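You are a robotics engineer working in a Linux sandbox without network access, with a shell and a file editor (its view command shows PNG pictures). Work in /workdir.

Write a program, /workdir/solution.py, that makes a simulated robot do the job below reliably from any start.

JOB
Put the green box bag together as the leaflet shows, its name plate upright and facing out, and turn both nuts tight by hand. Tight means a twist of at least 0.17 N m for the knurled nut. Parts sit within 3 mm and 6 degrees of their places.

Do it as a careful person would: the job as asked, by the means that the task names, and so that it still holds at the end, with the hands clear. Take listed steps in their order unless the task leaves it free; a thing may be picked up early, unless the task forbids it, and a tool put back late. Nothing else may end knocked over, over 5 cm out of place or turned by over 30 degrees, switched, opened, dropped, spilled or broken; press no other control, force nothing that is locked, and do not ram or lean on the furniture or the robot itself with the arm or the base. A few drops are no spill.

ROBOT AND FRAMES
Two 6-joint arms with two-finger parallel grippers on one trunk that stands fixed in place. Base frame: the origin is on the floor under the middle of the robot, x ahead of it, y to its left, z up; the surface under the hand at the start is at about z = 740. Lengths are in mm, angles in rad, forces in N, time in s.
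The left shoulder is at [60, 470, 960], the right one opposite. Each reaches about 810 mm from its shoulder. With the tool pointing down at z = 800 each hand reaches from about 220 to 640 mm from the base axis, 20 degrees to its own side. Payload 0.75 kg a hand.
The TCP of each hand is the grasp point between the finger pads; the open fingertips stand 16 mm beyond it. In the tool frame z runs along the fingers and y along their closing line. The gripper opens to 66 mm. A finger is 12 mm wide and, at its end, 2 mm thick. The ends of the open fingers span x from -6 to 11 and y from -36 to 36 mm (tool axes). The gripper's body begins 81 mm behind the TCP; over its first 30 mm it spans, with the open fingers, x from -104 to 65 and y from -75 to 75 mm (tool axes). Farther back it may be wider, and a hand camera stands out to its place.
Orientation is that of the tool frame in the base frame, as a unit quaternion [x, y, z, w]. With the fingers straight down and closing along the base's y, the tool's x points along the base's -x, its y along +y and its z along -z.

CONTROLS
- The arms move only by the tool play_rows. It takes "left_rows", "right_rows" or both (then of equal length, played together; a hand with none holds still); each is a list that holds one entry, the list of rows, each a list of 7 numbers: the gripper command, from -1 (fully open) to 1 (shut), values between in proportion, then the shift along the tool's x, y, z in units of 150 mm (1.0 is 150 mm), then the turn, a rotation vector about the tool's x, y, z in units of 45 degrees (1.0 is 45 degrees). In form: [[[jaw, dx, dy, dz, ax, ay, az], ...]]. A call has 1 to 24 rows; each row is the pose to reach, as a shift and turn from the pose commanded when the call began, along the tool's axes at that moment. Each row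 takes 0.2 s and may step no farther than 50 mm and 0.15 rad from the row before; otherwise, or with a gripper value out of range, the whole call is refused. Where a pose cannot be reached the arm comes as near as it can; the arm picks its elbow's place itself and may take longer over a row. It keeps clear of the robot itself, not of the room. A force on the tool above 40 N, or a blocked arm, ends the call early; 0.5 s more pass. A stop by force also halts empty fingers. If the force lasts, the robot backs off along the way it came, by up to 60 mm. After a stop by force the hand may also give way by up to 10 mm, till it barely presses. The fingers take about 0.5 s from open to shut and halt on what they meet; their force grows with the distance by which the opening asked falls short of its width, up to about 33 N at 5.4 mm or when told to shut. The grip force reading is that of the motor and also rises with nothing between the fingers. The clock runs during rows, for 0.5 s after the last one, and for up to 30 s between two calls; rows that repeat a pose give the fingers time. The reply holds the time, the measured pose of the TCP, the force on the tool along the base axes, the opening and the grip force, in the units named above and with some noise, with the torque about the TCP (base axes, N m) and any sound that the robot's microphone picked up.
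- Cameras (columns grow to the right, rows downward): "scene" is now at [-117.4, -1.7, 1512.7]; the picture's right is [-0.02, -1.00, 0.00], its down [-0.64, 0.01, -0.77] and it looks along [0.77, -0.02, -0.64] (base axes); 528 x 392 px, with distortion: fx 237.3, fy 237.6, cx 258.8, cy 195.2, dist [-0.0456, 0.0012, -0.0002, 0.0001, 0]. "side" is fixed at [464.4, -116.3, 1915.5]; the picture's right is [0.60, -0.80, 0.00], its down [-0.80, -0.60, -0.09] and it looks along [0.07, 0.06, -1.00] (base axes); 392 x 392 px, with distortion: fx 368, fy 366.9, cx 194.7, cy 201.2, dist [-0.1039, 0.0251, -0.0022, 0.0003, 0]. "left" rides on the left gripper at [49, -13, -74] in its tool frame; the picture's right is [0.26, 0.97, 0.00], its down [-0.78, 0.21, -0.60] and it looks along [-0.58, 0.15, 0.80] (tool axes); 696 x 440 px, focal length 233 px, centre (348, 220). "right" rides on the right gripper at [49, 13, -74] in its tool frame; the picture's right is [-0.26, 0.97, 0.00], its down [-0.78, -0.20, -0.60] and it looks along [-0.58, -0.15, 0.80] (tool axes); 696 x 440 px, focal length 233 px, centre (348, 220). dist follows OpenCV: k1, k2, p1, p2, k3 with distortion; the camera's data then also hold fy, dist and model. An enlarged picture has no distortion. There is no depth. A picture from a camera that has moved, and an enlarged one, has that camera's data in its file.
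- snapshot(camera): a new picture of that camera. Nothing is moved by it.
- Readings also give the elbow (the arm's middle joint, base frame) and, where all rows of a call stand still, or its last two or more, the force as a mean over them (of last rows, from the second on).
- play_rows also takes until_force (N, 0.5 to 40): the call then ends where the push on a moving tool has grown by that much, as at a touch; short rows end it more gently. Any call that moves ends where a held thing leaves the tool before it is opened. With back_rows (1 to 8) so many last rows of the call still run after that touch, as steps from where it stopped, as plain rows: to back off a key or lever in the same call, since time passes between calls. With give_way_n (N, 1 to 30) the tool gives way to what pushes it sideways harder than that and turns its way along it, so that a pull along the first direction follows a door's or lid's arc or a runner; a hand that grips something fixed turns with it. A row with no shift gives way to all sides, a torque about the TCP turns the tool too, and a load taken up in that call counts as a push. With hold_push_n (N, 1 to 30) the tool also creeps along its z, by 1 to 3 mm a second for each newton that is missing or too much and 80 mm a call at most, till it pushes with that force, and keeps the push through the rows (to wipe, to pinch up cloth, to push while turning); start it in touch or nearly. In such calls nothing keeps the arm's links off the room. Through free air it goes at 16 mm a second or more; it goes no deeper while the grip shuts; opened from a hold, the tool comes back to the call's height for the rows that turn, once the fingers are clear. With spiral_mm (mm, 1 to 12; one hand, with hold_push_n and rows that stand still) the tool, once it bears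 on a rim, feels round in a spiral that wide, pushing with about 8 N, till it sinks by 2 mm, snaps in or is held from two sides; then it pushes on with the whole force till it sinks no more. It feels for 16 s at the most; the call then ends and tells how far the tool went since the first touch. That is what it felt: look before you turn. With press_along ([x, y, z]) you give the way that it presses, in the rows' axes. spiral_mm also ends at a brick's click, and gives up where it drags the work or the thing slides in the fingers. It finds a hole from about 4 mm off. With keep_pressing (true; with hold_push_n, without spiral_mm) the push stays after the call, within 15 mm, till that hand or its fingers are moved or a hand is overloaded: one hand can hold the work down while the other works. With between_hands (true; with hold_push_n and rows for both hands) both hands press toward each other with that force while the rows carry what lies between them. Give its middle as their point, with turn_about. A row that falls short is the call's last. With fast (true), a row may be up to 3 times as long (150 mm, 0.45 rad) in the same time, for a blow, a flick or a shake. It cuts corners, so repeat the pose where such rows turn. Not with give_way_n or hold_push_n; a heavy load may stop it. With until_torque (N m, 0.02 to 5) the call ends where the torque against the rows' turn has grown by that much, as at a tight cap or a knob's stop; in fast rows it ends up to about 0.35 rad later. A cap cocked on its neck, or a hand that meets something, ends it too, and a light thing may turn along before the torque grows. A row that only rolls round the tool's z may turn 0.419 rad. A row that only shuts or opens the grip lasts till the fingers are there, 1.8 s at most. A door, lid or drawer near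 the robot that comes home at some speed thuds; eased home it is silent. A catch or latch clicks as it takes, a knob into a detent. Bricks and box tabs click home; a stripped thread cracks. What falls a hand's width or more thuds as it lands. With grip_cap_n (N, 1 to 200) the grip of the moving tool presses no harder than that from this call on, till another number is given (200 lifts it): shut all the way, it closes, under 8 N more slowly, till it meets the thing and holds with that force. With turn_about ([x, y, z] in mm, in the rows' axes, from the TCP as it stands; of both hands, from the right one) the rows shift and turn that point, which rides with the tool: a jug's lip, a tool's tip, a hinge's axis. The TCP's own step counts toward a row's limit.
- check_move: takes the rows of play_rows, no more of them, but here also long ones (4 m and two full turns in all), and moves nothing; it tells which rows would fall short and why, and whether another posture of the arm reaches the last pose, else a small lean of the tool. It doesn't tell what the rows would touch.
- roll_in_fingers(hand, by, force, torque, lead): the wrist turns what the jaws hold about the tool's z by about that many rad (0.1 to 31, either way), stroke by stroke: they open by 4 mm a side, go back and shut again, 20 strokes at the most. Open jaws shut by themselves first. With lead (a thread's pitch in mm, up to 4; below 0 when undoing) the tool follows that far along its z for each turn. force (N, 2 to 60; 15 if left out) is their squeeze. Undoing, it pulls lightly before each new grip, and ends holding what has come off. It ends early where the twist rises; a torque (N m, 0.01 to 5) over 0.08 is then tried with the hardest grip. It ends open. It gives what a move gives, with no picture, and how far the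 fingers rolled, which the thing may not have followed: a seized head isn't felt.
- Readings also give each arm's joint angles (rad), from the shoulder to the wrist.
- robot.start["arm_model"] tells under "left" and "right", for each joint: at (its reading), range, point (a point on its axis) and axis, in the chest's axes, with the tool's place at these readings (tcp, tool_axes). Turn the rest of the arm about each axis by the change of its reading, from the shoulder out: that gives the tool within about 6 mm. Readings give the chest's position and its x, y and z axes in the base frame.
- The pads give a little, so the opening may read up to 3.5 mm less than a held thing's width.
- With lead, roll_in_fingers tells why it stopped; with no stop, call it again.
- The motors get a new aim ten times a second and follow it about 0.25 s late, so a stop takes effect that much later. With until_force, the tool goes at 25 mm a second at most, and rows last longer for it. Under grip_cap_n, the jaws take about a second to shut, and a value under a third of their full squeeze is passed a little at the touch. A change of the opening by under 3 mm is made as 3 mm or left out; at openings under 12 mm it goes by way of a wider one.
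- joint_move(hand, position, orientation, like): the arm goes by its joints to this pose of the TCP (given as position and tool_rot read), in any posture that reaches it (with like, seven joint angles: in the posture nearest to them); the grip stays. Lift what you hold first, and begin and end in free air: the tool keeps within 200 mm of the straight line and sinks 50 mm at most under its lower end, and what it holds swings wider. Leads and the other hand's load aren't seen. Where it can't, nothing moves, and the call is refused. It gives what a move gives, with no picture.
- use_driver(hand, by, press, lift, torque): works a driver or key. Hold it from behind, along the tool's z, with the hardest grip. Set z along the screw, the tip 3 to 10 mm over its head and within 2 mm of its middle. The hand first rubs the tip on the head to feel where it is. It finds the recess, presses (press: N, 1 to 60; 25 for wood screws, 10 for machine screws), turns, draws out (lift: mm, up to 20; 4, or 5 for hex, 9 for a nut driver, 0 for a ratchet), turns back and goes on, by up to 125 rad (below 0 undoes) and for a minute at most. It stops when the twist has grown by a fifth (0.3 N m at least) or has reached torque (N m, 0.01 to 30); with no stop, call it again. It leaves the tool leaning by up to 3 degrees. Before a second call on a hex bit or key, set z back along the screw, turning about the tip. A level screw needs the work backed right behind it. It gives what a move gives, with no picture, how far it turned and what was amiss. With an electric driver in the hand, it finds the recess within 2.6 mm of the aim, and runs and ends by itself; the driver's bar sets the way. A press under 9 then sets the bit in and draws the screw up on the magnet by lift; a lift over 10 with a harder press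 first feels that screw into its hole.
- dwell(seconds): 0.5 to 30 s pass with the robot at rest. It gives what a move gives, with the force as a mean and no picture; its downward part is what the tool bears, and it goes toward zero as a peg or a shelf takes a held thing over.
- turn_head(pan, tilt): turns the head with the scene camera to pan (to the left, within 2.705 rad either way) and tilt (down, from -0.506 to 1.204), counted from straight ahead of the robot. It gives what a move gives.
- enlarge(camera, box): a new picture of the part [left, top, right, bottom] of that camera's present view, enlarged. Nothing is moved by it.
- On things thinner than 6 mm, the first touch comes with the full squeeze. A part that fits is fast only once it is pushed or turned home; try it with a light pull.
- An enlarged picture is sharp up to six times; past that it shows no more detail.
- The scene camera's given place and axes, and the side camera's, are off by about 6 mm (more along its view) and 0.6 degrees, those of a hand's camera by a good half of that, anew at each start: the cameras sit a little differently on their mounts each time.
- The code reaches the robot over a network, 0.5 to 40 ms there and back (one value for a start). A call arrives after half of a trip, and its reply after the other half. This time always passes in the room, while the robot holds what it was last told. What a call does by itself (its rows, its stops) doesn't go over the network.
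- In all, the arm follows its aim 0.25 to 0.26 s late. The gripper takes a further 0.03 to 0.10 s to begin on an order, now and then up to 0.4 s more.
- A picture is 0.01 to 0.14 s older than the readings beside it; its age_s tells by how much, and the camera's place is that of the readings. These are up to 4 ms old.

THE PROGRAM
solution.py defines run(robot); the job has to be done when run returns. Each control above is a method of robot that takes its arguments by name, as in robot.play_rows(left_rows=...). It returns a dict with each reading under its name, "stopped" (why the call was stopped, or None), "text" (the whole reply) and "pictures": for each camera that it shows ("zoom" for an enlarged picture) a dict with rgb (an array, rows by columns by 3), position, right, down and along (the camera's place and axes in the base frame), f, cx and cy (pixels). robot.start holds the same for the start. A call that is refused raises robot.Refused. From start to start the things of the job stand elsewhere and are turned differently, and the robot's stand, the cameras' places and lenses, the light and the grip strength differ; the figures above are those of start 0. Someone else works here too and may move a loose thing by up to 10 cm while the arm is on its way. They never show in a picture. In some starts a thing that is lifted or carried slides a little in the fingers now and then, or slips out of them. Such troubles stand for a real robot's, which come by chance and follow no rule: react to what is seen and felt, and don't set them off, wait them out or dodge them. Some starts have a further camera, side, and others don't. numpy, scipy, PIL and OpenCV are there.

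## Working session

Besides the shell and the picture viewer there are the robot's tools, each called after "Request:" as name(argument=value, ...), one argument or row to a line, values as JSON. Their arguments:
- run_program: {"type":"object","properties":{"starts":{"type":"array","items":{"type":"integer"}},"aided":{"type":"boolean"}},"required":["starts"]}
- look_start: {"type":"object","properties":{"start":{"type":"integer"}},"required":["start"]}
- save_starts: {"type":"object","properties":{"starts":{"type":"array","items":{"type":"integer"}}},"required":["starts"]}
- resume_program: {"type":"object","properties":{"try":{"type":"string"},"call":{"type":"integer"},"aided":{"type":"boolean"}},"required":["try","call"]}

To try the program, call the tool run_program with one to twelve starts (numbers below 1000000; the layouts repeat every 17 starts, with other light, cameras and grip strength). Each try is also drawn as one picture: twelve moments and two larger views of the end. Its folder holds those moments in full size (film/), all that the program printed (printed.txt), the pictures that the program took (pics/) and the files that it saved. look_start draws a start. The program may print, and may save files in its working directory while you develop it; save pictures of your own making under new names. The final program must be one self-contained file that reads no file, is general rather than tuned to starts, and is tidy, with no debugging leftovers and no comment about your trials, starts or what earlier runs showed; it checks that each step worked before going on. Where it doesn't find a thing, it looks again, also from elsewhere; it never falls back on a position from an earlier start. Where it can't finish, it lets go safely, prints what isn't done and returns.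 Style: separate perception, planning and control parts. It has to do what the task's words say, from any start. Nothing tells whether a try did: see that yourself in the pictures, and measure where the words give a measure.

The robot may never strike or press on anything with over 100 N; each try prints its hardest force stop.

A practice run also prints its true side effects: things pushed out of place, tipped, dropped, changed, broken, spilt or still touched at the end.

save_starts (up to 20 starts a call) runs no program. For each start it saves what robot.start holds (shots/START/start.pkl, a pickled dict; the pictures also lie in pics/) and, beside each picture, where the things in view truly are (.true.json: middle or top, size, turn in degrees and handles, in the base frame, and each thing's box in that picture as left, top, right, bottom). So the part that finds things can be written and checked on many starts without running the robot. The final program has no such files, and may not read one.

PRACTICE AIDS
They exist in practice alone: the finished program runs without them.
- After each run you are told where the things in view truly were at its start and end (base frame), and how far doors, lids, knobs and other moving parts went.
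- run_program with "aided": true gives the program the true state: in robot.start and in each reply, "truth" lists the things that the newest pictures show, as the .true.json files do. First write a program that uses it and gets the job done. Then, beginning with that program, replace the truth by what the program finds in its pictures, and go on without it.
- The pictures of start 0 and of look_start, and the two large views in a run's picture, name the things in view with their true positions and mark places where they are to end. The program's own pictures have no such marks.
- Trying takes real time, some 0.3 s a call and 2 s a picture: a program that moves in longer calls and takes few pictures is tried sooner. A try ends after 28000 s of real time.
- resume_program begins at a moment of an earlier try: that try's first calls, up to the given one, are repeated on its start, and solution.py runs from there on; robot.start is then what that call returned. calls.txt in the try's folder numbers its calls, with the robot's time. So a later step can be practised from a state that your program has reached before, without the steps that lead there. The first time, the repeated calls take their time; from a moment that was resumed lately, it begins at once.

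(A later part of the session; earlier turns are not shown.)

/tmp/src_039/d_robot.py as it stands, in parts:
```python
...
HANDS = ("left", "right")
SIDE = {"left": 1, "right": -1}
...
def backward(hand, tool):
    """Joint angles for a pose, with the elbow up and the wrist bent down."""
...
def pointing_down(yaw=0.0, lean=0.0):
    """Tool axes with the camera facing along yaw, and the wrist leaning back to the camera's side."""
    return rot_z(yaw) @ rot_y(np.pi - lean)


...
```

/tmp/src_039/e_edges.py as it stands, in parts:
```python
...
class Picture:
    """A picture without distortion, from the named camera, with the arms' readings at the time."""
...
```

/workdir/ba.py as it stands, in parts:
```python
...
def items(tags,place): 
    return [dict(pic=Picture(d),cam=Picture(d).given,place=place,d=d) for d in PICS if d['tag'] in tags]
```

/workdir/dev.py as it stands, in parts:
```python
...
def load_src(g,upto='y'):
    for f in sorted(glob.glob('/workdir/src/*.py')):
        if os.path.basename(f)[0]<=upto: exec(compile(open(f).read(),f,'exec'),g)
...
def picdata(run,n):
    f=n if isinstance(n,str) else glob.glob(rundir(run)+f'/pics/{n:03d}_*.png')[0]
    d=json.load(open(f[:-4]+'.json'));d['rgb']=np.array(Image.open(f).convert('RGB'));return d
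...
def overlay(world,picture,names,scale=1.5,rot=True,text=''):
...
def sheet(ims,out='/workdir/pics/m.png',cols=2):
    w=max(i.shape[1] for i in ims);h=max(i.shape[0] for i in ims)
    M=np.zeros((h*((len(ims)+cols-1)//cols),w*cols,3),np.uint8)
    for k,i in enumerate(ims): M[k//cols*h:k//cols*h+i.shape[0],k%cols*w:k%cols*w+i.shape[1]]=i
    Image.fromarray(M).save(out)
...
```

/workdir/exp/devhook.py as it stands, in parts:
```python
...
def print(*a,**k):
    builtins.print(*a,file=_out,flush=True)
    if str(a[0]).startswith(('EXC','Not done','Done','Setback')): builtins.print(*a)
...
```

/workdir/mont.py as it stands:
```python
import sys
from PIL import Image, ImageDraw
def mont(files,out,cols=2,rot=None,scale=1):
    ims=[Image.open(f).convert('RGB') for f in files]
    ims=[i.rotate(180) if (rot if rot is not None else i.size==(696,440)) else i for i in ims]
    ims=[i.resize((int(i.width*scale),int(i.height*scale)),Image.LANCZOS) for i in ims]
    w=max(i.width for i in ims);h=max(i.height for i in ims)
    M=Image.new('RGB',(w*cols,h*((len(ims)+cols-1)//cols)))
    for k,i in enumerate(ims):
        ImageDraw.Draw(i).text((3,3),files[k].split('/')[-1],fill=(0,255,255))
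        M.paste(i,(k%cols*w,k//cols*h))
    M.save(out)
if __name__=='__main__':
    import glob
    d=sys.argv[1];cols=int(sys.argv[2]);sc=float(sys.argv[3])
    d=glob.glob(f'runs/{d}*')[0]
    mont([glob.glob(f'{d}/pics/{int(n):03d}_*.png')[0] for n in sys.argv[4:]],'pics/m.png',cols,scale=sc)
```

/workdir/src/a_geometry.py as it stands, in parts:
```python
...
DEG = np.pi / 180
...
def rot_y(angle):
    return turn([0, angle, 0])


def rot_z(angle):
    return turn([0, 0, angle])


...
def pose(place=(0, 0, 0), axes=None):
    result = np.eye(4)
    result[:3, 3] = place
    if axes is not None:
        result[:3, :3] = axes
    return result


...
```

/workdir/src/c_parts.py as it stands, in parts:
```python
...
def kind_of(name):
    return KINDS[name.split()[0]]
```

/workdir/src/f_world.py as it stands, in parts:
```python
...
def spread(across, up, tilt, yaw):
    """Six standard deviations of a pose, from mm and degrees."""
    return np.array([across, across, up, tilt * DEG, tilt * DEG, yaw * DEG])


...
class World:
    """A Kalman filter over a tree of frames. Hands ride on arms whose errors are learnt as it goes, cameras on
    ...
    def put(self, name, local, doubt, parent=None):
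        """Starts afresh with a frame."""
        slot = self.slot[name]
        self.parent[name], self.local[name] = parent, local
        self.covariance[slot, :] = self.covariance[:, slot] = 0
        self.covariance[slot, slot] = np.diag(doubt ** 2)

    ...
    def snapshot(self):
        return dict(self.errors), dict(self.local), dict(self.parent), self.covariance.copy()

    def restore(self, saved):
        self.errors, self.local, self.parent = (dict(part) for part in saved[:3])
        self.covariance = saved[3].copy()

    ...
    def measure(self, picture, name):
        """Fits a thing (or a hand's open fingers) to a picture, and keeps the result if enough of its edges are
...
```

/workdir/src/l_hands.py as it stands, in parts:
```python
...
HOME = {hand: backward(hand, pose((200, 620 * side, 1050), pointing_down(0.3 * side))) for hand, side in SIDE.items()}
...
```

```bash
cd /workdir && cat src/h_eyes.py src/f_world.py
```

```text
# =============================================================================
# Perception: taking pictures and keeping the world up to date
# =============================================================================

# How a thing may have moved unseen: a swing round the closing line of the fingers, and a doubt.
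SLIDES = [(0.0, spread(3, 0, 0, 2)), (0.0, spread(18, 0, 0, 10))]
SLIPS = [(0.0, np.array([1.5, 0.3, 1.5, 0.02, 0.04, 0.02]))] + [
    (swing * DEG, np.array([5, 0.5, 5, 0.03, 0.15, 0.03])) for swing in (0, 22, -22, 44, -44, 66, -66, 88, -88)]


class Eyes:
    def __init__(self, link, world, pictures):
        self.link, self.world = link, world
        self.whole = {camera: Picture(camera, pictures[camera]) for camera in ("scene", *HANDS)}
        self.unread = {"plate"}

    def picture(self, camera, points=None, margin=8.0):
        """A new picture, enlarged as far as the points and a margin (mm) round them allow."""
        whole = self.whole[camera]
        eye = self.world.place(whole.camera)
        low, size = np.zeros(2), whole.size
        if points is not None:
            depth = apply(inverse(eye), points)[:, 2]
            pixels = whole.pixels(eye, points)
            seen = (depth > 20) & whole.holds(pixels, -60)
            if seen.any():
                border = (margin * whole.f / depth[seen])[:, None]
                corners = np.clip([(pixels[seen] - border).min(0), (pixels[seen] + border).max(0)], 0, whole.size)
                size = whole.size * np.clip(((corners[1] - corners[0]) / whole.size).max(), 1 / 6, 1)
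                low = np.clip(corners.mean(0) - size / 2, 0, whole.size - size)
        if size[0] > 0.9 * whole.size[0]:
            data = self.link.call("snapshot", camera=camera)["pictures"][camera]
        else:
            data = self.link.call("enlarge", camera=camera, box=np.r_[low, low + size].tolist())["pictures"]["zoom"]
        return Picture(camera, data, self.world.readings())

    def table_pictures(self):
        return [self.picture("scene", np.vstack([box((215, 750), ys, (TABLE,)), box((720,), ys, (TABLE + 90,))]), 0)
                for ys in ((-20, 520), (-520, 20))]

    def outline(self, names):
        return np.vstack([apply(place, shape.cloud) for shape, place in self.world.bodies(names)])

    # --- things whose place is known ------------------------------------------------------------------------

    def _track(self, picture, name):
        """Measures a thing. If it doesn't fit well where it was, it may have slid: on the table, or in the fingers."""
        world, parent = self.world, self.world.parent[name]
        if parent in HANDS:
            slides, about = SLIPS, world.place(parent) @ pose(PAD)
        else:
            slides, about = () if parent == "bag" else SLIDES, pose(world.place(name)[:3, 3])
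        spins = kind_of(name).is_round and abs(world.place(name)[:3, 2] @ about[:3, 2]) > 0.9
        proves_swing = 0.87 if name in NUTS else 0.72  # a nut is nearly a ball
        start = world.snapshot()
        share = world.measure(picture, name)
        best = share or 0.0, world.snapshot()
        for swing, slide in slides:
            if share is None or best[0] > (0.68 if swing else 0.8):
                break
            world.restore(start)
            world.local[name] = pose(PAD, rot_y(swing)) @ pose(-PAD) @ world.local[name]
            world.shake(parent if parent in STOCK else name, slide * [1, 1, 1, 1, 1, not spins], about)
            wider = world.measure(picture, name) or 0.0
            if wider > max(best[0] + 0.08, proves_swing if swing else 0.72 if best[0] >= ENOUGH_EDGES else 0.63):
                best = wider, world.snapshot()
        world.restore(best[1])
        return best[0] >= ENOUGH_EDGES

    def _read(self, picture, name):
        """Tells which way round a part is from what its face shows, unless that is settled."""
        if name in self.unread:
            flip, settled = READERS[name](picture, self.world, name)
            if flip is not None:
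                self.world.flip(name, flip)
            if settled:
                self.unread.remove(name)

    def _read_anew(self, name, pictures):
        if name in READERS:
            self.unread.add(name)
        for picture in pictures[::-1]:
            with self.world.as_in(picture):
                self._read(picture, name)

    def look(self, camera, names, points=None, also=()):
        """Measures the things, and in passing some more, in one picture; returns those that were seen."""
        doubt = max(np.sqrt(np.trace(self.world.doubt(camera + " camera", name)[:3, :3])) for name in names)
        picture = self.picture(camera, self.outline(names) if points is None else points, 6 + 3 * doubt)
        seen = {name for name in names if self._track(picture, name)}
        for name in seen:
            self._read(picture, name)
        return seen | {name for name in also if (self.world.measure(picture, name) or 0) >= ENOUGH_EDGES}

    def height_in_bag(self, name, picture):
        """How far above its seat a picture shows a part; None if it doesn't show it there."""
        world = self.world
        with world.as_in(picture):
            self._track(picture, "bag")
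            saved = world.snapshot()
            for up, tilt in ((1.5, 0.7), (9, 2)):
                world.put(name, SEATS[name], spread(0.7, up, tilt, 0.5), "bag")
                share, height = world.measure(picture, name) or 0.0, world.local[name][2, 3] - SEATS[name][2, 3]
                if share > 0.65 and -3 < height < fit_of(name).entry:
                    self._read_anew(name, [picture])
                    return height
        world.restore(saved)
        return None

    # --- things that stand somewhere on the table -----------------------------------------------------------

    def _confirm(self, camera, name, place):
        """Takes a closer picture of a guess, and keeps it if the edges bear it out."""
        world, saved = self.world, self.world.snapshot()
        world.put(name, place, spread(4, 0.1, 0.1, 0.1 if kind_of(name).is_round else 3))
        telling = list(world.load_of(name)) if name in STOCK else []
        if self.look(camera, [*telling, name]) & set(telling or [name]):
            return True
        world.restore(saved)
        return False

    def _search(self, camera, pictures):
        """Searches some pictures of the table for all that isn't known and should be standing upright."""
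        world = self.world
        for name in THINGS:
            if not world.knows(name) and not world.in_bag(name) and name not in world.upset:
                overview = Overview(pictures, world, world.things())
                any(self._confirm(camera, name, place) for place in guesses(overview, name, world.load_of(name)))

    def _gone(self, pictures, name):
        """The bag is checked by its edges, the mirror (which has no colour of its own) only from close by."""
        if name == "bag":
            return not self.look("scene", [name])
        others = [thing for thing in self.world.things() if thing not in (name, *self.world.load_of(name))]
        return name != "mirror" and Overview(pictures, self.world, others).score(self.world.bodies([name])) < 0.22

    def review_table(self):
        """Looks over the table with the scene camera, and searches for what has moved or is missing."""
        world, pictures = self.world, self.table_pictures()
        gone = [name for name in world.things() if world.parent[name] in (None, *STOCK) and self._gone(pictures, name)]
        for name in {world.parent[name] or name for name in gone}:
            world.forget(name)
        self._search("scene", pictures)

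    def look_about(self, hand):
        """Measures all that a hand's camera shows, which also teaches the arm's errors, and searches for the rest."""
        picture = self.picture(hand)
        for name in [hand, *self.world.things()]:
            if name not in STOCK:
                self.world.measure(picture, name)
        self._search(hand, [picture])
        return picture

    # --- things that may lie anyhow -------------------------------------------------------------------------

    def _pose_search(self, name, pictures):
        views = []
        for picture in pictures:
            with self.world.as_in(picture):
                views.append(Evidence(picture, self.world))
        return PoseSearch(name, views, apply(self.world.last_place[name], kind_of(name).shape.middle))

    def likely_spots(self, name, pictures):
        """Where the middle of a lost part may be, the likeliest first."""
        search = self._pose_search(name, pictures)
        places = search.best(3, by_middle=True)
        scores = search.score(places, 1.2)
        return search.middles(places[scores > max(0.4 * scores.max(), 0.05)])

    def _fit_guess(self, name, pictures):
        """Fits a part to some pictures; returns the mean share of its edges that are there, and what else speaks
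        for the fit: that it explains many edges, and that it cuts into nothing."""
        world, shares, extent, signs = self.world, [], 1.0, 0.0
        for picture in pictures[::-1]:
            with world.as_in(picture):
                share = world.measure(picture, name)
                if share is not None:
                    shares, extent = shares + [share], extent + share * world.edges(picture, name).extent
                signs += 0.15 * hole_shows(picture, world, name) if name in NUTS else 0.0
        others = self.outline([thing for thing in world.things() if thing != name] or [name])
        overlap = -kind_of(name).shape.distance(apply(inverse(world.place(name)), others), -2.0) - 2
        return np.mean(shares or [0.0]), signs + 0.15 * np.log(extent) - 0.05 * overlap

    def identify(self, name, pictures, least):
        """Makes out how a lost part lies from some close pictures; keeps the best fit if it is at least so good."""
        world, search = self.world, self._pose_search(name, pictures)
        start = world.snapshot()
        best = -np.inf, 0.0, start
        for place, doubt, favour in search.guesses():
            world.restore(start)
            world.put(name, place, np.full(6, 1e-3))
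            world.shake(name, doubt, pose(search.middles(place)))
            fit, signs = self._fit_guess(name, pictures)
            merit = fit + signs + favour + 0.2 * search.score(world.place(name)) / len(pictures) + 0.02 * place[2, 2]
            best = max(best, (merit, fit, world.snapshot()), key=lambda one: one[0])
        world.restore(best[2] if best[1] >= least else start)
        if world.knows(name):
            world.upset.discard(name)
            self._choose_flip(name, pictures)
            self._bed(name)
        return world.knows(name)

    def _bed(self, name):
        """A part that is found nearly flat on the table lies right on it."""
        place, shape = self.world.place(name), kind_of(name).shape
        faces = np.vstack([place[:3, :3].T, -place[:3, :3].T])
        top = faces[faces[:, 2].argmax()]
        flat = on_table(shape, nudged(place, np.r_[0, 0, 0, np.cross(top, UP)]))
        if top[2] > np.cos(3.5 * DEG) and abs(apply(flat, shape.middle)[2] - apply(place, shape.middle)[2]) < 3:
            self.world.know(name, flat, spread(50, 0.3, 0.5, 50))

    def _choose_flip(self, name, pictures):
        """A flat part likely lies the way round that is nearest to how it was; its face may tell better."""
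        world, kind = self.world, kind_of(name)
        if kind.is_flat:
            changes = inverse(world.last_place[name]) @ world.place(name) @ kind.flips
            likeness = np.trace(changes[:, :3, :3], axis1=1, axis2=2) + 2 * changes[:, 2, 2]
            world.flip(name, kind.flips[np.argmax(likeness - norm(changes[:, :3, 3]) / 60)])
        self._read_anew(name, pictures)


# =============================================================================
# Perception: where everything is, and how surely
# =============================================================================

ENOUGH_EDGES = 0.55


def spread(across, up, tilt, yaw):
    """Six standard deviations of a pose, from mm and degrees."""
    return np.array([across, across, up, tilt * DEG, tilt * DEG, yaw * DEG])


def lever(offset):
    """Carries a step over to a point that lies this far from the one it was told for."""
    result = np.eye(6)
    result[:3, 3:] = -skew(offset)
    return result


def in_axes(place):
    return np.kron(np.eye(2), place[:3, :3])


class World:
    """A Kalman filter over a tree of frames. Hands ride on arms whose errors are learnt as it goes, cameras on
    hands, and things stand on the table (None), ride on a hand, or sit on a stand or in the bag."""

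    ARM_ERRORS = np.r_[[0.025] * 6, 5, 5, 5, 0.001, 0.0015, 0.004, 0.004]  # joint zeros, base shift, sag
    TOOL_WOBBLE = spread(0.35, 0.35, 0.12, 0.1)
    PICTURE_ERROR = spread(0.1, 0.15, 0.12, 0.08)

    def __init__(self, scene_camera):
        frames = (*HANDS, "left camera", "right camera", "scene camera", *THINGS)
        arm = len(self.ARM_ERRORS)
        self.arm_slot = {hand: slice(k * arm, (k + 1) * arm) for k, hand in enumerate(HANDS)}
        self.slot = {name: slice(2 * arm + 6 * k, 2 * arm + 6 * k + 6) for k, name in enumerate(frames)}
        self.covariance = np.diag(np.r_[self.ARM_ERRORS, self.ARM_ERRORS, np.zeros(6 * len(frames))] ** 2)
        self.errors = {hand: np.zeros(arm) for hand in HANDS}
        self.parent, self.local, self.joints, self.gap = {}, {}, {}, {}
        self.missed, self.upset = set(), set()
        self.last_place = {name: pose((*WORK_AREA.mean(0), TABLE)) for name in THINGS}
        self.shapes = {name: kind_of(name).shape for name in THINGS} | {hand: OPEN_FINGERS for hand in HANDS}
        self.put("scene camera", scene_camera, spread(6, 6, 0.6, 0.6))
        for hand in HANDS:
            self.put(hand, np.eye(4), self.TOOL_WOBBLE)
            self.put(hand + " camera", camera_mount(hand), spread(2.8, 2.8, 0.3, 0.3), hand)
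        for stand, stock in STOCK.items():
            for part, offset in stock.items():
                self.put(part, offset, spread(1.0, 0.2, 0.7, 0.7), stand)

    # --- the tree -------------------------------------------------------------------------------------------

    def put(self, name, local, doubt, parent=None):
        """Starts afresh with a frame."""
        slot = self.slot[name]
        self.parent[name], self.local[name] = parent, local
        self.covariance[slot, :] = self.covariance[:, slot] = 0
        self.covariance[slot, slot] = np.diag(doubt ** 2)

    def forget(self, name):
        if self.knows(name):
            self.last_place[name] = self.place(name)
        self.local.pop(name, None)

    def lose(self, name):
        """A thing may have fallen, and may lie anyhow."""
        self.forget(name)
        self.upset.add(name)

    def miss(self, name):
        """A thing isn't seen where it was. The first time, it or its stand has likely just been shifted."""
        if name in self.missed:
            self.lose(name)
        elif not self.in_bag(name):
            self.forget(self.parent[name] or name)
        self.missed.add(name)

    def flip(self, name, flip):
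        """A thing turns out to lie another way round than was thought."""
        change = np.eye(len(self.covariance))
        change[self.slot[name], self.slot[name]] = lever(self.local[name][:3, :3] @ flip[:3, 3])
        self.local[name], self.covariance = self.local[name] @ flip, change @ self.covariance @ change.T

    def swap(self, a, b):
        """Two like things on the table change names."""
        order = np.arange(len(self.covariance))
        order[self.slot[a]], order[self.slot[b]] = order[self.slot[b]].copy(), order[self.slot[a]].copy()
        self.covariance = self.covariance[np.ix_(order, order)]
        self.local[a], self.local[b] = self.local[b], self.local[a]

    def knows(self, name):
        return name is None or (name in self.local and self.knows(self.parent[name]))

    def things(self):
        return [name for name in THINGS if self.knows(name)]

    def load_of(self, name):
        """The parts that a thing carries, and where; also while its own place isn't known."""
        return {part: self.local[part] for part in SEATS if part in self.local and self.parent[part] == name}

    def in_bag(self, name):
        return name in self.load_of("bag")

    def riding_on(self, frame):
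        """The things that move with a frame."""
        own = [name for name in THINGS if name in self.local and self.parent[name] == frame]
        return own + [name for child in own for name in self.riding_on(child)]

    def _true_joints(self, hand, q):
        errors = self.errors[hand]
        return q + errors[:6] + np.r_[0, errors[9:], 0] * weight_on_joints(hand, q)

    def _base(self, name):
        """The pose of what a frame rides on."""
        if name in HANDS:
            return pose(self.errors[name][6:9]) @ forward(name, self._true_joints(name, self.joints[name]))
        return np.eye(4) if self.parent[name] is None else self.place(self.parent[name])

    def place(self, name):
        if name not in self.local:
            raise Setback(f"the place of the {name} isn't known")
        return self._base(name) @ self.local[name]

    def relative(self, frame, name):
        return inverse(self.place(frame)) @ self.place(name)

    def joints_for(self, hand, tool):
        """What the joints read when the tool is truly at this pose."""
        true = backward(hand, pose(-self.errors[hand][6:9]) @ tool @ inverse(self.local[hand]))
        return 2 * true - self._true_joints(hand, true)

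    def tool_at(self, hand, q):
        return pose(self.errors[hand][6:9]) @ forward(hand, self._true_joints(hand, q)) @ self.local[hand]

    def _slope(self, name, point):
        """How a point riding on a frame shifts and turns with the filter's state."""
        rows = np.zeros((6, len(self.covariance)))
        while name is not None:
            rows[:, self.slot[name]] = lever(point - self.place(name)[:3, 3]) @ in_axes(self._base(name))
            if name in HANDS:
                q = self.joints[name]
                joints = jacobian(name, self._true_joints(name, q), point)
                rows[:, self.arm_slot[name]] = np.c_[joints, np.eye(6, 3), (joints * weight_on_joints(name, q))[:, 1:5]]
            name = self.parent[name]
        return rows

    def _relative_slope(self, frame, name):
        origin = self.place(name)[:3, 3]
        return self._slope(name, origin) - self._slope(frame, origin)

    def doubt(self, frame, name):
        """The covariance of a thing's pose as against a frame, in base axes."""
        rows = self._relative_slope(frame, name)
        return rows @ self.covariance @ rows.T

    def attach(self, name, parent):
        """From now on the thing moves with another frame."""
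        place, rows = self.place(name), self._relative_slope(parent, name)
        self.parent[name] = parent
        base = self._base(name)
        self.local[name] = inverse(base) @ place
        change = np.eye(len(self.covariance))
        change[self.slot[name]] = in_axes(base).T @ rows
        self.covariance = change @ self.covariance @ change.T

    def shake(self, name, doubt, about=None):
        """A thing may have moved by about this much, in the axes and round the origin of a pose (else its own)."""
        place = self.place(name)
        about = place if about is None else about
        rows = in_axes(self._base(name)).T @ lever(place[:3, 3] - about[:3, 3]) @ in_axes(about)
        self.covariance[self.slot[name], self.slot[name]] += rows * doubt ** 2 @ rows.T

    def _move(self, state):
        self.errors = {hand: self.errors[hand] + state[self.arm_slot[hand]] for hand in HANDS}
        self.local = {name: nudged(local, state[self.slot[name]]) for name, local in self.local.items()}

    def know(self, name, place, doubt):
        """Takes in that a thing is at a place, within a doubt."""
        rows = self._slope(name, self.place(name)[:3, 3])
        gain = self.covariance @ rows.T @ np.linalg.inv(rows @ self.covariance @ rows.T + np.diag(doubt ** 2))
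        self._move(gain @ step_between(self.place(name), place))
        self.covariance -= gain @ rows @ self.covariance

    def read(self, hand, q, gap):
        """New readings. What the arm's model leaves unexplained changes as the arm moves."""
        keep = np.exp(-norm(q - self.joints.get(hand, q)) / 0.6)
        slot = self.slot[hand]
        self.joints[hand], self.gap[hand] = q, gap
        self.local[hand] = nudged(np.eye(4), keep * step_between(np.eye(4), self.local[hand]))
        self.covariance[slot, :] *= keep
        self.covariance[:, slot] *= keep
        self.covariance[slot, slot] += np.diag((1 - keep ** 2) * self.TOOL_WOBBLE ** 2)

    def readings(self):
        return dict(self.joints), dict(self.gap)

    @contextmanager
    def as_in(self, picture):
        """The arms as they were when a picture was taken."""
        now, (self.joints, self.gap) = self.readings(), picture.readings
        try:
            yield
        finally:
            self.joints, self.gap = now

    def snapshot(self):
        return dict(self.errors), dict(self.local), dict(self.parent), self.covariance.copy()

    def restore(self, saved):
        self.errors, self.local, self.parent = (dict(part) for part in saved[:3])
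        self.covariance = saved[3].copy()

    # --- measuring ------------------------------------------------------------------------------------------

    def bodies(self, names):
        return [(self.shapes[name], self.place(name)) for name in names]

    def in_the_way(self, camera, name):
        """All that may hide a thing from a camera, or lie behind it."""
        bodies = self.bodies([thing for thing in self.things() if thing != name]) + [(BASE_PLATE, np.eye(4))]
        if self.knows("bag") and not (name == "lining" and self.in_bag(name)):
            bodies.append((SHADE, self.place("bag")))
        for hand in HANDS:
            tool = self.place(hand)
            if name != hand:
                bodies += finger_bodies(tool, self.gap[hand])
            if camera != hand + " camera":
                bodies += arm_bodies(hand, self.joints[hand], tool)
        return bodies

    def edges(self, picture, name, extra=np.zeros(6)):
        bodies = [(self.shapes[name], nudged(self.place(name), extra))] + self.in_the_way(picture.camera, name)
        return Edges(picture, self.place(picture.camera), bodies)

    def measure(self, picture, name):
        """Fits a thing (or a hand's open fingers) to a picture, and keeps the result if enough of its edges are
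        there. Returns that share, or None if too little of the thing is in view."""
        saved, rows = self.snapshot(), self._relative_slope(picture.camera, name)
        prior = rows @ self.covariance @ rows.T + np.diag(self.PICTURE_ERROR ** 2)
        information, step = np.linalg.inv(prior), np.zeros(6)
        gain = self.covariance @ rows.T @ information
        edges = self.edges(picture, name)
        if len(edges) < 25:
            return None
        doubt = np.median(edges.doubt(prior))
        for width in [None] * (int(doubt > 0.8) + int(doubt > 8)) + [2.5, 1.5, 1.0]:
            if width is None:
                step = step + edges.search(prior, -information @ step)
            else:
                change, told, share = edges.refine(prior, -information @ step, width)
                step = step + change
            self.restore(saved)
            self._move(gain @ step)
            edges = self.edges(picture, name, step - rows @ gain @ step)
            if len(edges) < 15:
                share = 0.0
                break
        if share < ENOUGH_EDGES:
            self.restore(saved)
            return share
        rows = self._relative_slope(picture.camera, name)
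        prior = rows @ self.covariance @ rows.T + np.diag(self.PICTURE_ERROR ** 2)
        gain = self.covariance @ rows.T @ np.linalg.inv(prior)
        self.covariance -= gain @ (prior - np.linalg.inv(np.linalg.inv(prior) + told)) @ gain.T
        self.covariance = (self.covariance + self.covariance.T) / 2
        return share
```

```bash
cd /workdir && tail -75 runs/053_start500/calls.txt | cut -c1-140 | grep -v "play_rows" ; python3 mont.py 053 4 0.5 555 556 557 558 559 562 568 572 575 582 589 549
```

```text
462 944.2 s enlarge
463 944.4 s enlarge
466 951.4 s enlarge
469 959.0 s joint_move
472 965.9 s enlarge
475 973.5 s joint_move
476 975.9 s enlarge
479 983.9 s enlarge
482 992.6 s joint_move
485 1000.5 s enlarge
488 1008.8 s joint_move
492 1025.4 s enlarge
495 1034.7 s joint_move
498 1037.0 s enlarge
499 1037.0 s enlarge
500 1037.1 s enlarge
501 1038.4 s enlarge
502 1038.6 s enlarge
505 1045.6 s enlarge
508 1053.2 s joint_move
511 1060.0 s enlarge
514 1067.5 s joint_move
515 1070.1 s enlarge
518 1078.0 s enlarge
521 1086.8 s joint_move
524 1094.6 s enlarge
527 1102.9 s joint_move
531 1120.0 s enlarge
534 1129.3 s joint_move
```

View /workdir/pics/m.png

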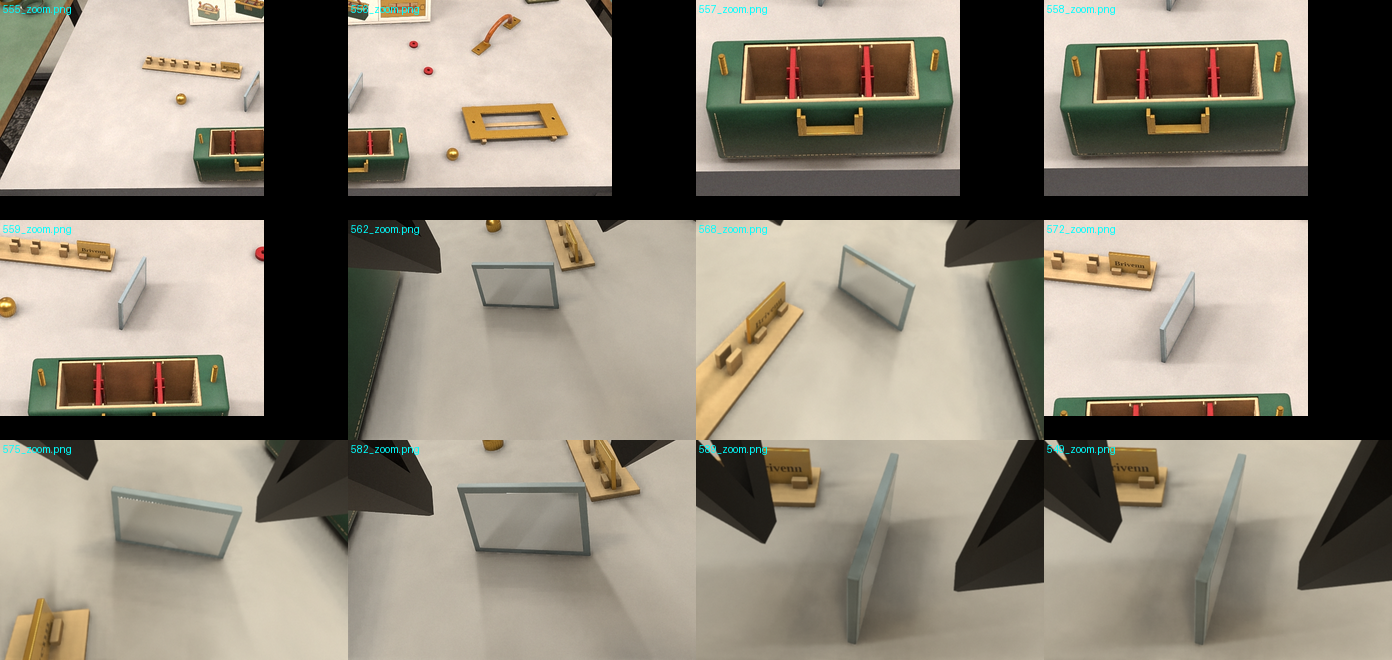

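```bash
cd /workdir && cat src/e_edges.py; cat v.py; cat dev.py
```

```text
# =============================================================================
# Perception: the edges of a known shape in a picture
# =============================================================================

class Picture:
    """A picture without distortion, from the named camera, with the arms' readings at the time."""

    def __init__(self, camera, data, readings=None):
        rgb = np.ascontiguousarray(data["rgb"][..., :3])
        self.camera, self.readings = camera + " camera", readings
        self.f, self.centre = float(data["f"]), np.array([data["cx"], data["cy"]], float) - 0.5
        if "dist" in data:
            lens = np.array([[self.f, 0, self.centre[0]], [0, data["fy"], self.centre[1]], [0, 0, 1]])
            plain = np.array([[self.f, 0, self.centre[0]], [0, self.f, self.centre[1]], [0, 0, 1]])
            rgb = cv2.undistort(rgb, lens, np.asarray(data["dist"], float), None, plain)
        self.smooth = cv2.GaussianBlur(rgb.astype(np.float32), (0, 0), 0.7)
        self.size = np.array(rgb.shape[1::-1])
        axes = np.array([data["right"], data["down"], data["along"]], float).T
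        self.given = pose(data["position"], Rotation.from_matrix(axes).as_matrix())

    def pixels(self, eye, points):
        local = apply(inverse(eye), points)
        return self.centre + self.f * local[..., :2] / np.maximum(local[..., 2:], 1.0)

    def holds(self, pixels, margin=3):
        return ((pixels > margin) & (pixels < self.size - 1 - margin)).all(-1)

    def colours(self, pixels):
        """Colours at a table (two axes) of pixels."""
        return cv2.remap(self.smooth, np.ascontiguousarray(pixels, np.float32), None, cv2.INTER_LINEAR,
                         borderMode=cv2.BORDER_REPLICATE)


def cast(bodies, origin, rays, skip=-1):
    """First hits of rays on (shape, pose) bodies, skipping pieces of the first: t, material and normal."""
    first, material, normal = np.full(len(rays), np.inf), np.zeros(len(rays), int), np.zeros((len(rays), 3))
    for shape, place in bodies:
        t, m, n = shape.cast(apply(inverse(place), origin), rays @ place[:3, :3], skip)
        nearer, skip = t < first, -1
        first[nearer], material[nearer], normal[nearer] = t[nearer], m[nearer], n[nearer] @ place[:3, :3].T
    return first, material, normal


class Edges:
    """Sample points on those edges of the first body that a picture should show, with the change of tone across
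    each, and how far each moves across itself (pixels) as the body shifts and turns."""

    def __init__(self, picture, eye, bodies, most=350):
        shape, place = bodies[0]
        origin, axes = eye[:3, 3], place[:3, :3]
        index, near, far, across, outline = shape.edges_seen_from(apply(inverse(place), origin))
        points = apply(place, shape.at[index])
        depth = (points - origin) @ eye[:3, 2]
        span = shape.length[index] * norm(np.cross(shape.along[index] @ axes.T, unit(points - origin)))
        span *= picture.f / np.maximum(depth, 1) * (picture.holds(picture.pixels(eye, points)) & (depth > 25))
        spacing = max(3.0, span.sum() / (2.5 * most))
        pick = np.flatnonzero(np.diff(np.floor(np.cumsum(span) / spacing), prepend=0) > 0)
        index, points, depth, outline = index[pick], points[pick], depth[pick], outline[pick]
        near, far, across = near[pick] @ axes.T, far[pick] @ axes.T, across[pick] @ axes.T
        aside = across * (1.5 * depth / picture.f)[:, None]
        rays = np.vstack([points + aside, points, points - aside]) - origin
        t, material, normal = cast(bodies, origin, rays, np.tile(shape.piece[index], 3))
        hidden_by = (1 - t.reshape(3, -1)) * norm(points - origin)
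        seen = (hidden_by[1] < 0.6) & (hidden_by.max(0) < 1.0 + 6 * norm(aside))
        inner = shape.inner[index]
        outer = np.where(outline, material[:len(index)], np.where(shape.outer[index] >= 0, shape.outer[index], inner))
        change = TONES[outer] - TONES[inner]
        shading = 0.5 * (np.where(outline, normal[:len(index), 2], far[:, 2]) - near[:, 2])
        change[:, 2] = np.where(inner == outer, shading * MATTE[inner], change[:, 2])
        self.picture, self.points, self.change, self.extent = picture, points[seen], change[seen], spacing * seen.sum()
        self.same, self.scale = (inner == outer)[seen], picture.f / depth[seen]
        grazed = shape.sharp[index] & (np.sum(near * unit(origin - points), 1) < 0.5)
        self.faint = self.same | ((inner == MATERIAL["brass"]) & (grazed | (outer == MATERIAL["black"])))[seen]
        self.pixels = picture.pixels(eye, self.points)
        tangent = unit(picture.pixels(eye, self.points + 0.1 * shape.along[index[seen]] @ axes.T) - self.pixels)
        self.normal = tangent[:, ::-1] * [1, -1]
        outward = picture.pixels(eye, self.points + 0.1 * across[seen]) - self.pixels
        self.normal *= np.sign(np.sum(self.normal * outward, 1))[:, None]
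        flat = (self.pixels - picture.centre) / picture.f
        slope = (np.c_[self.normal, -np.sum(self.normal * flat, 1)] * self.scale[:, None]) @ eye[:3, :3].T
        self.rows = np.c_[slope, np.cross(self.points - place[:3, 3], slope)]

    def __len__(self):
        return len(self.points)

    def doubt(self, covariance):
        """How unsure (pixels) the place of each sample is."""
        return np.sqrt(np.sum(self.rows @ covariance * self.rows, 1))

    def profiles(self, reach):
        """For each sample and each offset across it (pixels): how well an edge there fits, and its exact offset."""
        offsets = np.arange(-reach - 3, reach + 4)
        line = self.pixels[:, None] + offsets[None, :, None] * self.normal[:, None]
        tangent = self.normal[:, None, ::-1] * [1, -1]
        strip = sum(self.picture.colours(line + k * tangent) for k in (-2.4, -1.2, 0, 1.2, 2.4)) / 5
        steep = norm(strip[:, 2:] - strip[:, :-2])
        before, here, after = steep[:, 1:-3], steep[:, 2:-2], steep[:, 3:-1]
        peak = (here >= before) & (here > after)
        exact = offsets[3:-3] + peak * 0.5 * (after - before) / (np.abs(2 * here - before - after) + 1e-6)
        contrast = np.maximum(here - 2.5, 0) / (strip[:, 3:-3].mean(2) + 30)
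        tones = tone(strip)
        found = (tones[:, 6:] + tones[:, 5:-1] - tones[:, :-6] - tones[:, 1:-5]) / 2
        stress = np.where(self.same[:, None], [0.0, 0.0, 1.0], [1.0, 1.0, 0.06])
        size = np.sum(self.change ** 2 * stress, 1)
        part = np.sum(found * (self.change * stress)[:, None], 2) / (size[:, None] + 1e-6)
        agree = np.where(self.same[:, None], np.clip(0.3 + part * 4, 0, 0.8), np.clip(part * 2.5, 0.03, 1))
        agree = np.where(size[:, None] < 0.03, 0.5, agree)
        return peak * agree * contrast / (contrast + 0.06) * self.picture.holds(line[:, 3:-3], 1), exact

    def search(self, covariance, pull):
        """The step that best puts the samples on edges, out of those that the covariance and the pull toward the
        expected pose allow; by rounds of random trials that close in."""
        information = np.linalg.inv(covariance)
        reach = int(np.clip(3.5 * self.doubt(covariance).max(), 8, 130))
        scores = self.profiles(reach)[0].astype(np.float32)
        rng, mean, first_cell = np.random.default_rng(0), np.zeros(6), np.arange(len(self)) * scores.shape[1]
        covariance = covariance * 2
        for _ in range(9):
            blur = np.clip(0.25 * np.median(self.doubt(covariance)), 1.0, 8.0)
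            soft = scores.copy()
            for k in range(1, min(int(2.5 * blur), reach) + 1):
                fade = np.float32(np.exp(-0.5 * (k / blur) ** 2))
                soft[:, k:] = np.maximum(soft[:, k:], fade * scores[:, :-k])
                soft[:, :-k] = np.maximum(soft[:, :-k], fade * scores[:, k:])
            soft[:, [0, -1]] = 0
            trials = rng.multivariate_normal(mean, covariance, 1500, method="eigh", check_valid="ignore")
            trials[0] = mean
            cells = np.clip(trials @ self.rows.T + reach + 0.5, 0, 2 * reach).astype(int)
            merit = 150 * soft.ravel()[cells + first_cell].mean(1)
            merit += trials @ pull - 0.5 * np.sum(trials @ information * trials, 1)
            best = trials[np.argsort(-merit)[:40]]
            mean = best[:15].mean(0)
            covariance = 0.9 * (best - mean).T @ (best - mean) / len(best) + 0.1 * covariance
        return mean

    def refine(self, covariance, pull, width):
        """Least squares on the edges within a width (pixels) of the samples: the step, what the edges tell about
        the pose (information), and the share of the samples that lie on an edge."""
        scores, exact = self.profiles(int(3 * width) + 3)
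        noise = np.hypot(0.4, 0.12 * self.scale)
        window, step = np.hypot(width, noise)[:, None], np.zeros(6)
        for _ in range(6):
            chance = scores * np.exp(-0.5 * ((exact - (self.rows @ step)[:, None]) / window) ** 2)
            target = np.sum(chance ** 3 * exact, 1) / (np.sum(chance ** 3, 1) + 1e-12)
            weight = chance.max(1) / (6 * noise ** 2)
            told = self.rows.T @ (self.rows * weight[:, None])
            step = np.linalg.solve(np.linalg.inv(covariance) + told, pull + self.rows.T @ (weight * target))
        return step, told, np.average(chance.max(1) > 0.15, weights=np.where(self.faint, 0.25, 1.0))
# v.py RUN cols scale m12 c34 ...   (m: measurement overlay after; b: before; c: plain picture at call)
from dev import *
load_src(globals(),'i');R=Run(sys.argv[1],globals());sc=float(sys.argv[3]);ims=[]
for a in sys.argv[4:]:
    n=int(a[1:])
    if a[0]=='c': ims.append(overlay(R.world(0),R.picture(n),[],sc,text=a))
    elif a[0]=='a':
        c=R.meas[n]['call'];ms=[k for k,M in enumerate(R.meas) if M['call']==c];ims.append(R.show(ms[-1],sc,True,[R.meas[k]['name'] for k in ms]))
    else: ims.append(R.show(n,sc,a[0]=='m'))
sheet(ims,cols=int(sys.argv[2]))
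import glob,json,pickle,sys,time,os
import numpy as np, cv2
from PIL import Image
np.set_printoptions(precision=2,suppress=True,linewidth=170)
def load_src(g,upto='y'):
    for f in sorted(glob.glob('/workdir/src/*.py')):
        if os.path.basename(f)[0]<=upto: exec(compile(open(f).read(),f,'exec'),g)
def rundir(run): return glob.glob(f'/workdir/runs/{run}' if '_' in run else f'/workdir/runs/{run}_*')[0]
def picdata(run,n):
    f=n if isinstance(n,str) else glob.glob(rundir(run)+f'/pics/{n:03d}_*.png')[0]
    d=json.load(open(f[:-4]+'.json'));d['rgb']=np.array(Image.open(f).convert('RGB'));return d
def dots(im,px,col,scale,r=1.0):
    for p in px: cv2.circle(im,tuple(int(round(v*16)) for v in np.clip((p+.5)*scale-.5,-999,9999)),int(16*r),col,-1,cv2.LINE_AA,4)
def overlay(world,picture,names,scale=1.5,rot=True,text=''):
    im=cv2.resize(np.clip(picture.smooth,0,255).astype(np.uint8),None,fx=scale,fy=scale,interpolation=cv2.INTER_CUBIC)
    for n in names:
        if n not in world.local: continue
        e=world.edges(picture,n)
        if not len(e): continue
        s,x=e.profiles(4);good=(s*np.exp(-.5*(x/1.4)**2)).max(1)>0.15
        dots(im,e.pixels[good],(0,255,255),scale);dots(im,e.pixels[~good],(255,0,255),scale)
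    if rot and picture.camera!='scene camera': im=np.ascontiguousarray(im[::-1,::-1])
    cv2.putText(im,text,(4,14),0,.5,(255,255,0),1)
    return im
def sheet(ims,out='/workdir/pics/m.png',cols=2):
    w=max(i.shape[1] for i in ims);h=max(i.shape[0] for i in ims)
    M=np.zeros((h*((len(ims)+cols-1)//cols),w*cols,3),np.uint8)
    for k,i in enumerate(ims): M[k//cols*h:k//cols*h+i.shape[0],k%cols*w:k%cols*w+i.shape[1]]=i
    Image.fromarray(M).save(out)
def layout(s):
    T={}
    for f in glob.glob(f'/workdir/shots/{s%17}/pics/*.true.json'):
        for t in json.load(open(f))['things']: T[(t['name'],tuple(t['centre']))]=t
    return list(T.values())
class Run:
    """logged run: pictures by call number, measurements"""
    def __init__(s,run,g):
        s.dir=rundir(run);s.g=g;d=pickle.load(open(s.dir+'/dev.pkl','rb'));s.log=d['log'];s.meas=d['meas']
        s.calls=[k for k,(n,a,r) in enumerate(s.log) if n in('snapshot','enlarge')]
        s.files=[f for f in sorted(glob.glob(s.dir+'/pics/*.png'),key=lambda f:int(os.path.basename(f).split('_')[0])) if not os.path.basename(f).startswith('000_')]
        s.files=s.files[len(s.files)-len(s.calls):]
    def data(s,call):
        call=max(c for c in s.calls if c<=call);n,a,r=s.log[call];d=dict(list(r['pictures'].values())[0])
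        d['rgb']=np.array(Image.open(s.files[s.calls.index(call)]).convert('RGB'));return a['camera'],d
    def picture(s,call): return s.g['Picture'](*s.data(call))
    def world(s,m,after=False):
        M=s.meas[m];w=s.g['World'](np.eye(4));st=M['before']
        w.restore((M['after'] if after else st[:3])+(np.diag(st[3].astype(float)) if st[3].ndim==1 else st[3].astype(float),));w.joints=dict(M['joints']);w.gap=dict(M['gap']);w.shapes['lining']=s.g['lining_shape'](round(M.get('lw',61),1));return w
    def show(s,m,scale=1.0,after=True,names=None):
        M=s.meas[m];return overlay(s.world(m,after),s.picture(M['call']),names or [M['name']],scale,text=f"m{m} c{M['call']} {M['name']} {M['share']}"[:34])
```

```bash
cd /workdir && cat src/b_shapes.py | sed -n 1,178p; cat runs/053_start500/pics/589_zoom.json; sed -n '525,536p' runs/053_start500/calls.txt | cut -c1-200
```

```text
# =============================================================================
# Models: shapes made of convex pieces, and their edges
# =============================================================================

# Typical colour, and whether faces that look up are reliably the brighter ones.
MATERIALS = {
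    "table": ((185, 172, 160), False), "green": ((42, 78, 52), True), "red": ((135, 24, 32), True),
    "brass": ((160, 112, 38), False), "tan": ((165, 122, 80), True), "steel": ((105, 120, 125), True),
    "glass": ((175, 170, 165), False), "amber": ((165, 78, 28), False), "black": ((30, 28, 28), False),
    "hole": ((70, 50, 25), False),
}
MATERIAL = {name: i for i, name in enumerate(MATERIALS)}


def tone(rgb):
    """Two log colour ratios and the log brightness: differences in them don't depend on the light."""
    r, g, b = np.moveaxis(np.log(np.maximum(np.asarray(rgb, np.float32), 0) + 8), -1, 0)
    return np.stack([r - g, g - b, (r + g + b) / 3], -1)


TONES = tone([colour for colour, _ in MATERIALS.values()])
MATTE = np.array([matte for _, matte in MATERIALS.values()])


def box(xs, ys, zs):
    return np.array([(x, y, z) for x in xs for y in ys for z in zs], float)


def rounded_box(xs, ys, zs, radius):
    arc = np.linspace(0, np.pi / 2, 5)
    ball = np.array([(np.cos(a) * np.cos(b), np.sin(a) * np.cos(b), np.sin(b)) for a in arc for b in arc[:-1]]
                    + [(0, 0, 1)])
    low, high = np.min([xs, ys, zs], 1), np.max([xs, ys, zs], 1)
    core = (high - low) / 2 - radius
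    return np.vstack([(low + high) / 2 + sign * (core + radius * ball) for sign in box(*[(-1, 1)] * 3)])


def circle(x, y, z, radius, sides=32):
    a = np.arange(sides) * 2 * np.pi / sides
    return np.c_[x + radius * np.cos(a), y + radius * np.sin(a), np.full(sides, z)]


def lathe(x, y, profile, sides=32):
    return np.vstack([circle(x, y, z, radius, sides) for radius, z in profile])


def mirrored(points, x=1, y=1):
    return points * np.array([x, y, 1])


def meets_box(eye, rays, low, high):
    t1, t2 = (low - eye) / rays, (high - eye) / rays
    return np.maximum(np.minimum(t1, t2).max(1), 0) < np.maximum(t1, t2).min(1)


class Shape:
    """pieces: (material, points) of convex pieces. marks: (material, other material, loop, face normal) of
    outlines on a flat face, running anticlockwise round the first material. trust tells which points on the
    edges are modelled well enough to measure by."""

    def __init__(self, pieces, marks=(), grain=2.0, trust=None):
        self.points = np.vstack([p for _, p in pieces] + [m[2] for m in marks])
        self.materials = [MATERIAL[m] for m, _ in pieces]
        self.low, self.high = self.points.min(0), self.points.max(0)
        self.planes, self.bounds, self.corners = [], [], []
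        edges, first = [], 0
        for piece, (material, points) in enumerate(pieces):
            hull = ConvexHull(points)
            self.planes.append(hull.equations[np.unique(hull.equations.round(4), axis=0, return_index=True)[1]])
            self.bounds.append((points.min(0), points.max(0)))
            self.corners.append(points[hull.vertices])
            for face, corners in enumerate(hull.simplices):
                for k, other in enumerate(hull.neighbors[face]):
                    a, b = hull.equations[face, :3], hull.equations[other, :3]
                    if other > face and a @ b < 0.9999:
                        edges.append((*(np.delete(corners, k) + first), *a, *b, MATERIAL[material], -1, piece))
            first += len(points)
        for material, other, loop, normal in marks:
            for k in range(len(loop)):
                edges.append((first + k, first + (k + 1) % len(loop), *normal, *normal,
                              MATERIAL[material], MATERIAL[other], -1))
            first += len(loop)
        self._cut(np.array(edges), grain)
        self.cloud = self.at[np.unique((self.at / 3.5).round(), axis=0, return_index=True)[1]]
        self.trusted = np.ones(len(self.at), bool) if trust is None else trust(self.at)
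        self.middle = (self.low + self.high) / 2
        self.hull = self.points[ConvexHull(self.points).vertices]

    def _cut(self, edges, grain):
        """Cuts the edges into short bits and leaves out those where two pieces join."""
        ends = edges[:, :2].astype(int)
        lengths = norm(self.points[ends[:, 1]] - self.points[ends[:, 0]])
        counts = np.ceil(lengths / grain).astype(int)
        index = np.repeat(np.arange(len(edges)), counts)
        share = np.concatenate([(np.arange(n) + 0.5) / n for n in counts])
        a, b = self.points[ends[index, 0]], self.points[ends[index, 1]]
        at, n1, n2 = a + share[:, None] * (b - a), edges[index, 2:5], edges[index, 5:8]
        beside = unit(n2 - n1 * np.sum(n1 * n2, 1)[:, None]), unit(n1 - n2 * np.sum(n1 * n2, 1)[:, None])
        free = ~(self.contains(at + 0.2 * n2 - 0.05 * beside[1]) | self.contains(at + 0.2 * n1 - 0.05 * beside[0]))
        index = index[free]
        self.at, self.along, self.n1, self.n2 = at[free], unit(b - a)[free], n1[free], n2[free]
        self.length = (lengths / counts)[index]
        self.inner, self.outer, self.piece = edges[index, 8:].astype(int).T
        self.sharp = np.sum(self.n1 * self.n2, 1) < 0.8

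    def skin(self, count):
        """Points spread evenly over the faces that look out into the open, with their normals (the longer, the more
        area a point stands for) and materials."""
        hulls = [ConvexHull(corners) for corners in self.corners]
        faces = np.vstack([hull.points[hull.simplices] for hull in hulls])
        normals = np.vstack([hull.equations[:, :3] for hull in hulls])
        materials = np.repeat(self.materials, [len(hull.simplices) for hull in hulls])
        areas = norm(np.cross(faces[:, 1] - faces[:, 0], faces[:, 2] - faces[:, 0]))
        rng = np.random.default_rng(0)
        face = rng.choice(len(faces), 30 * count, p=areas / areas.sum())
        points = np.sum(faces[face] * rng.dirichlet(np.ones(3), len(face))[..., None], 1)
        shut_in = np.any([self.contains(points + way * normals[face]) for way in (0.3, *range(2, 160, 2))], 0)
        points, normals, materials = points[~shut_in], normals[face[~shut_in]], materials[face[~shut_in]]
        gaps, nearest, picked = np.full(len(points), np.inf), np.zeros(len(points), int), []
        for k in range(count):
            picked.append(gaps.argmax())
            apart = norm(points - points[picked[-1]]) + 20 * norm(normals - normals[picked[-1]])
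            gaps, nearest = np.minimum(gaps, apart), np.where(apart < gaps, k, nearest)
        shares = np.bincount(nearest) * count / len(points)
        return points[picked], normals[picked] * shares[:, None], materials[picked]

    def contains(self, points):
        inside = np.zeros(len(points), bool)
        for planes, (low, high) in zip(self.planes, self.bounds):
            near = np.flatnonzero(((points > low) & (points < high)).all(1))
            inside[near] |= (points[near] @ planes[:, :3].T + planes[:, 3]).max(1) < 0
        return inside

    def distance(self, points, within=40.0):
        """How far the nearest of the points is from the shape (a little short of that near its corners)."""
        least = within
        for planes, (low, high) in zip(self.planes, self.bounds):
            near = points[((points > low - least) & (points < high + least)).all(1)]
            if len(near):
                least = min(least, (near @ planes[:, :3].T + planes[:, 3]).max(1).min())
        return least

    def cast(self, eye, rays, skip=-1):
        """Where eye + t * ray first meets the shape, but for each ray's piece to skip: t, material and normal."""
        first, material, normal = np.full(len(rays), np.inf), np.zeros(len(rays), int), np.zeros((len(rays), 3))
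        rays = np.where(np.abs(rays) < 1e-9, 1e-9, rays)
        if not meets_box(eye, rays, self.low, self.high).any():
            return first, material, normal
        for piece, (planes, bounds, stuff) in enumerate(zip(self.planes, self.bounds, self.materials)):
            near = np.flatnonzero(meets_box(eye, rays, *bounds) & (skip != piece))
            if not len(near):
                continue
            rate = rays[near] @ planes[:, :3].T
            t = -(planes[:, :3] @ eye + planes[:, 3]) / np.where(np.abs(rate) < 1e-9, 1e-9, rate)
            entries = np.where(rate <= -1e-9, t, -np.inf)
            enter, leave = entries.max(1), np.where(rate > -1e-9, t, np.inf).min(1)
            hit = (enter < leave) & (enter > 0) & (enter < first[near])
            first[near[hit]], material[near[hit]] = enter[hit], stuff
            normal[near[hit]] = planes[entries[hit].argmax(1), :3]
        return first, material, normal

    def edges_seen_from(self, eye):
        """Bits of outline, crease and mark that face the eye; with each the normal of its nearer face, the way
        across it that leads off that face, and whether it is outline."""
        view = unit(eye - self.at)
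        c1, c2 = np.sum(self.n1 * view, 1), np.sum(self.n2 * view, 1)
        outline = c1 * c2 < 0
        mark = self.outer >= 0
        index = np.flatnonzero((outline | ((np.minimum(c1, c2) > 0.08) & (self.sharp | mark))) & self.trusted)
        swap = (c2 > c1)[index, None]
        near, far = np.where(swap, self.n2[index], self.n1[index]), np.where(swap, self.n1[index], self.n2[index])
        off = np.cross(self.along[index], near)
        off *= np.where(mark[index] | (np.sum(off * far, 1) > 0), 1, -1)[:, None]
        across = unit(np.cross(self.along[index], view[index]))
        across *= np.sign(np.sum(across * off, 1))[:, None]
        return index, near, far, across, outline[index]
{"position": [346.4, 32.7, 899.6], "right": [0.1739, 0.9835, -0.0505], "down": [0.6819, -0.0833, 0.7266], "along": [0.7104, -0.1608, -0.6852], "f": 603.3, "cx": 371.7, "cy": 308.7, "age_s": 0.025}525 1100.0 s play_rows
526 1102.1 s play_rows
527 1102.9 s joint_move
528 1111.6 s play_rows
529 1117.0 s play_rows
530 1119.9 s play_rows
531 1120.0 s enlarge
532 1125.6 s play_rows
533 1128.6 s play_rows
534 1129.3 s joint_move
535 1130.5 s play_rows
536 1131.6 s play_rows
```

```bash
cd /workdir && cat > t43.py <<'EOF'
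# offline: share of the mirror's edges in edge-on pictures of run 053
from dev import *
load_src(globals(),'i')
ims=[]
for n in (589,549,508,467,582,575):
    d=picdata('053',n);P=Picture('left',d)
    w=World(np.eye(4))
    w.joints=dict(HOME) if 'HOME' in globals() else {h:backward(h,pose((200,620*s,1050),pointing_down(.3*s))) for h,s in SIDE.items()};w.gap={h:66. for h in HANDS}
    w.put('left camera',P.given,spread(1,1,.1,.1),None)
    sh=kind_of('mirror').shape
    T=pose((450,8,771),rot_z(-24*DEG)@rot_y(90*DEG))@pose(-sh.middle)
    best=(0,)
    for yaw in (-24,156,66):
      T=pose((450,8,771),rot_z(yaw*DEG)@rot_y(90*DEG))@pose(-sh.middle)
      w.put('mirror',T,spread(8,8,3,3))
      import builtins
      ENOUGH_EDGES=0.2
      s=w.measure(P,'mirror') or 0
      if s>best[0]: best=(s,w.snapshot(),yaw)
    print(n,best[0],best[-1]);w.restore(best[1])
    ims.append(overlay(w,P,['mirror'],1.0,text=f'{n} {best[0]:.2f}'))
sheet(ims,cols=2)
EOF
python3 t43.py
```

```text
589 0.6076115485564304 156
549 0.6443381180223285 156
508 0.5121951219512195 156
467 0.9863013698630136 -24
582 1.0 -24
575 0.9563758389261745 -24
```

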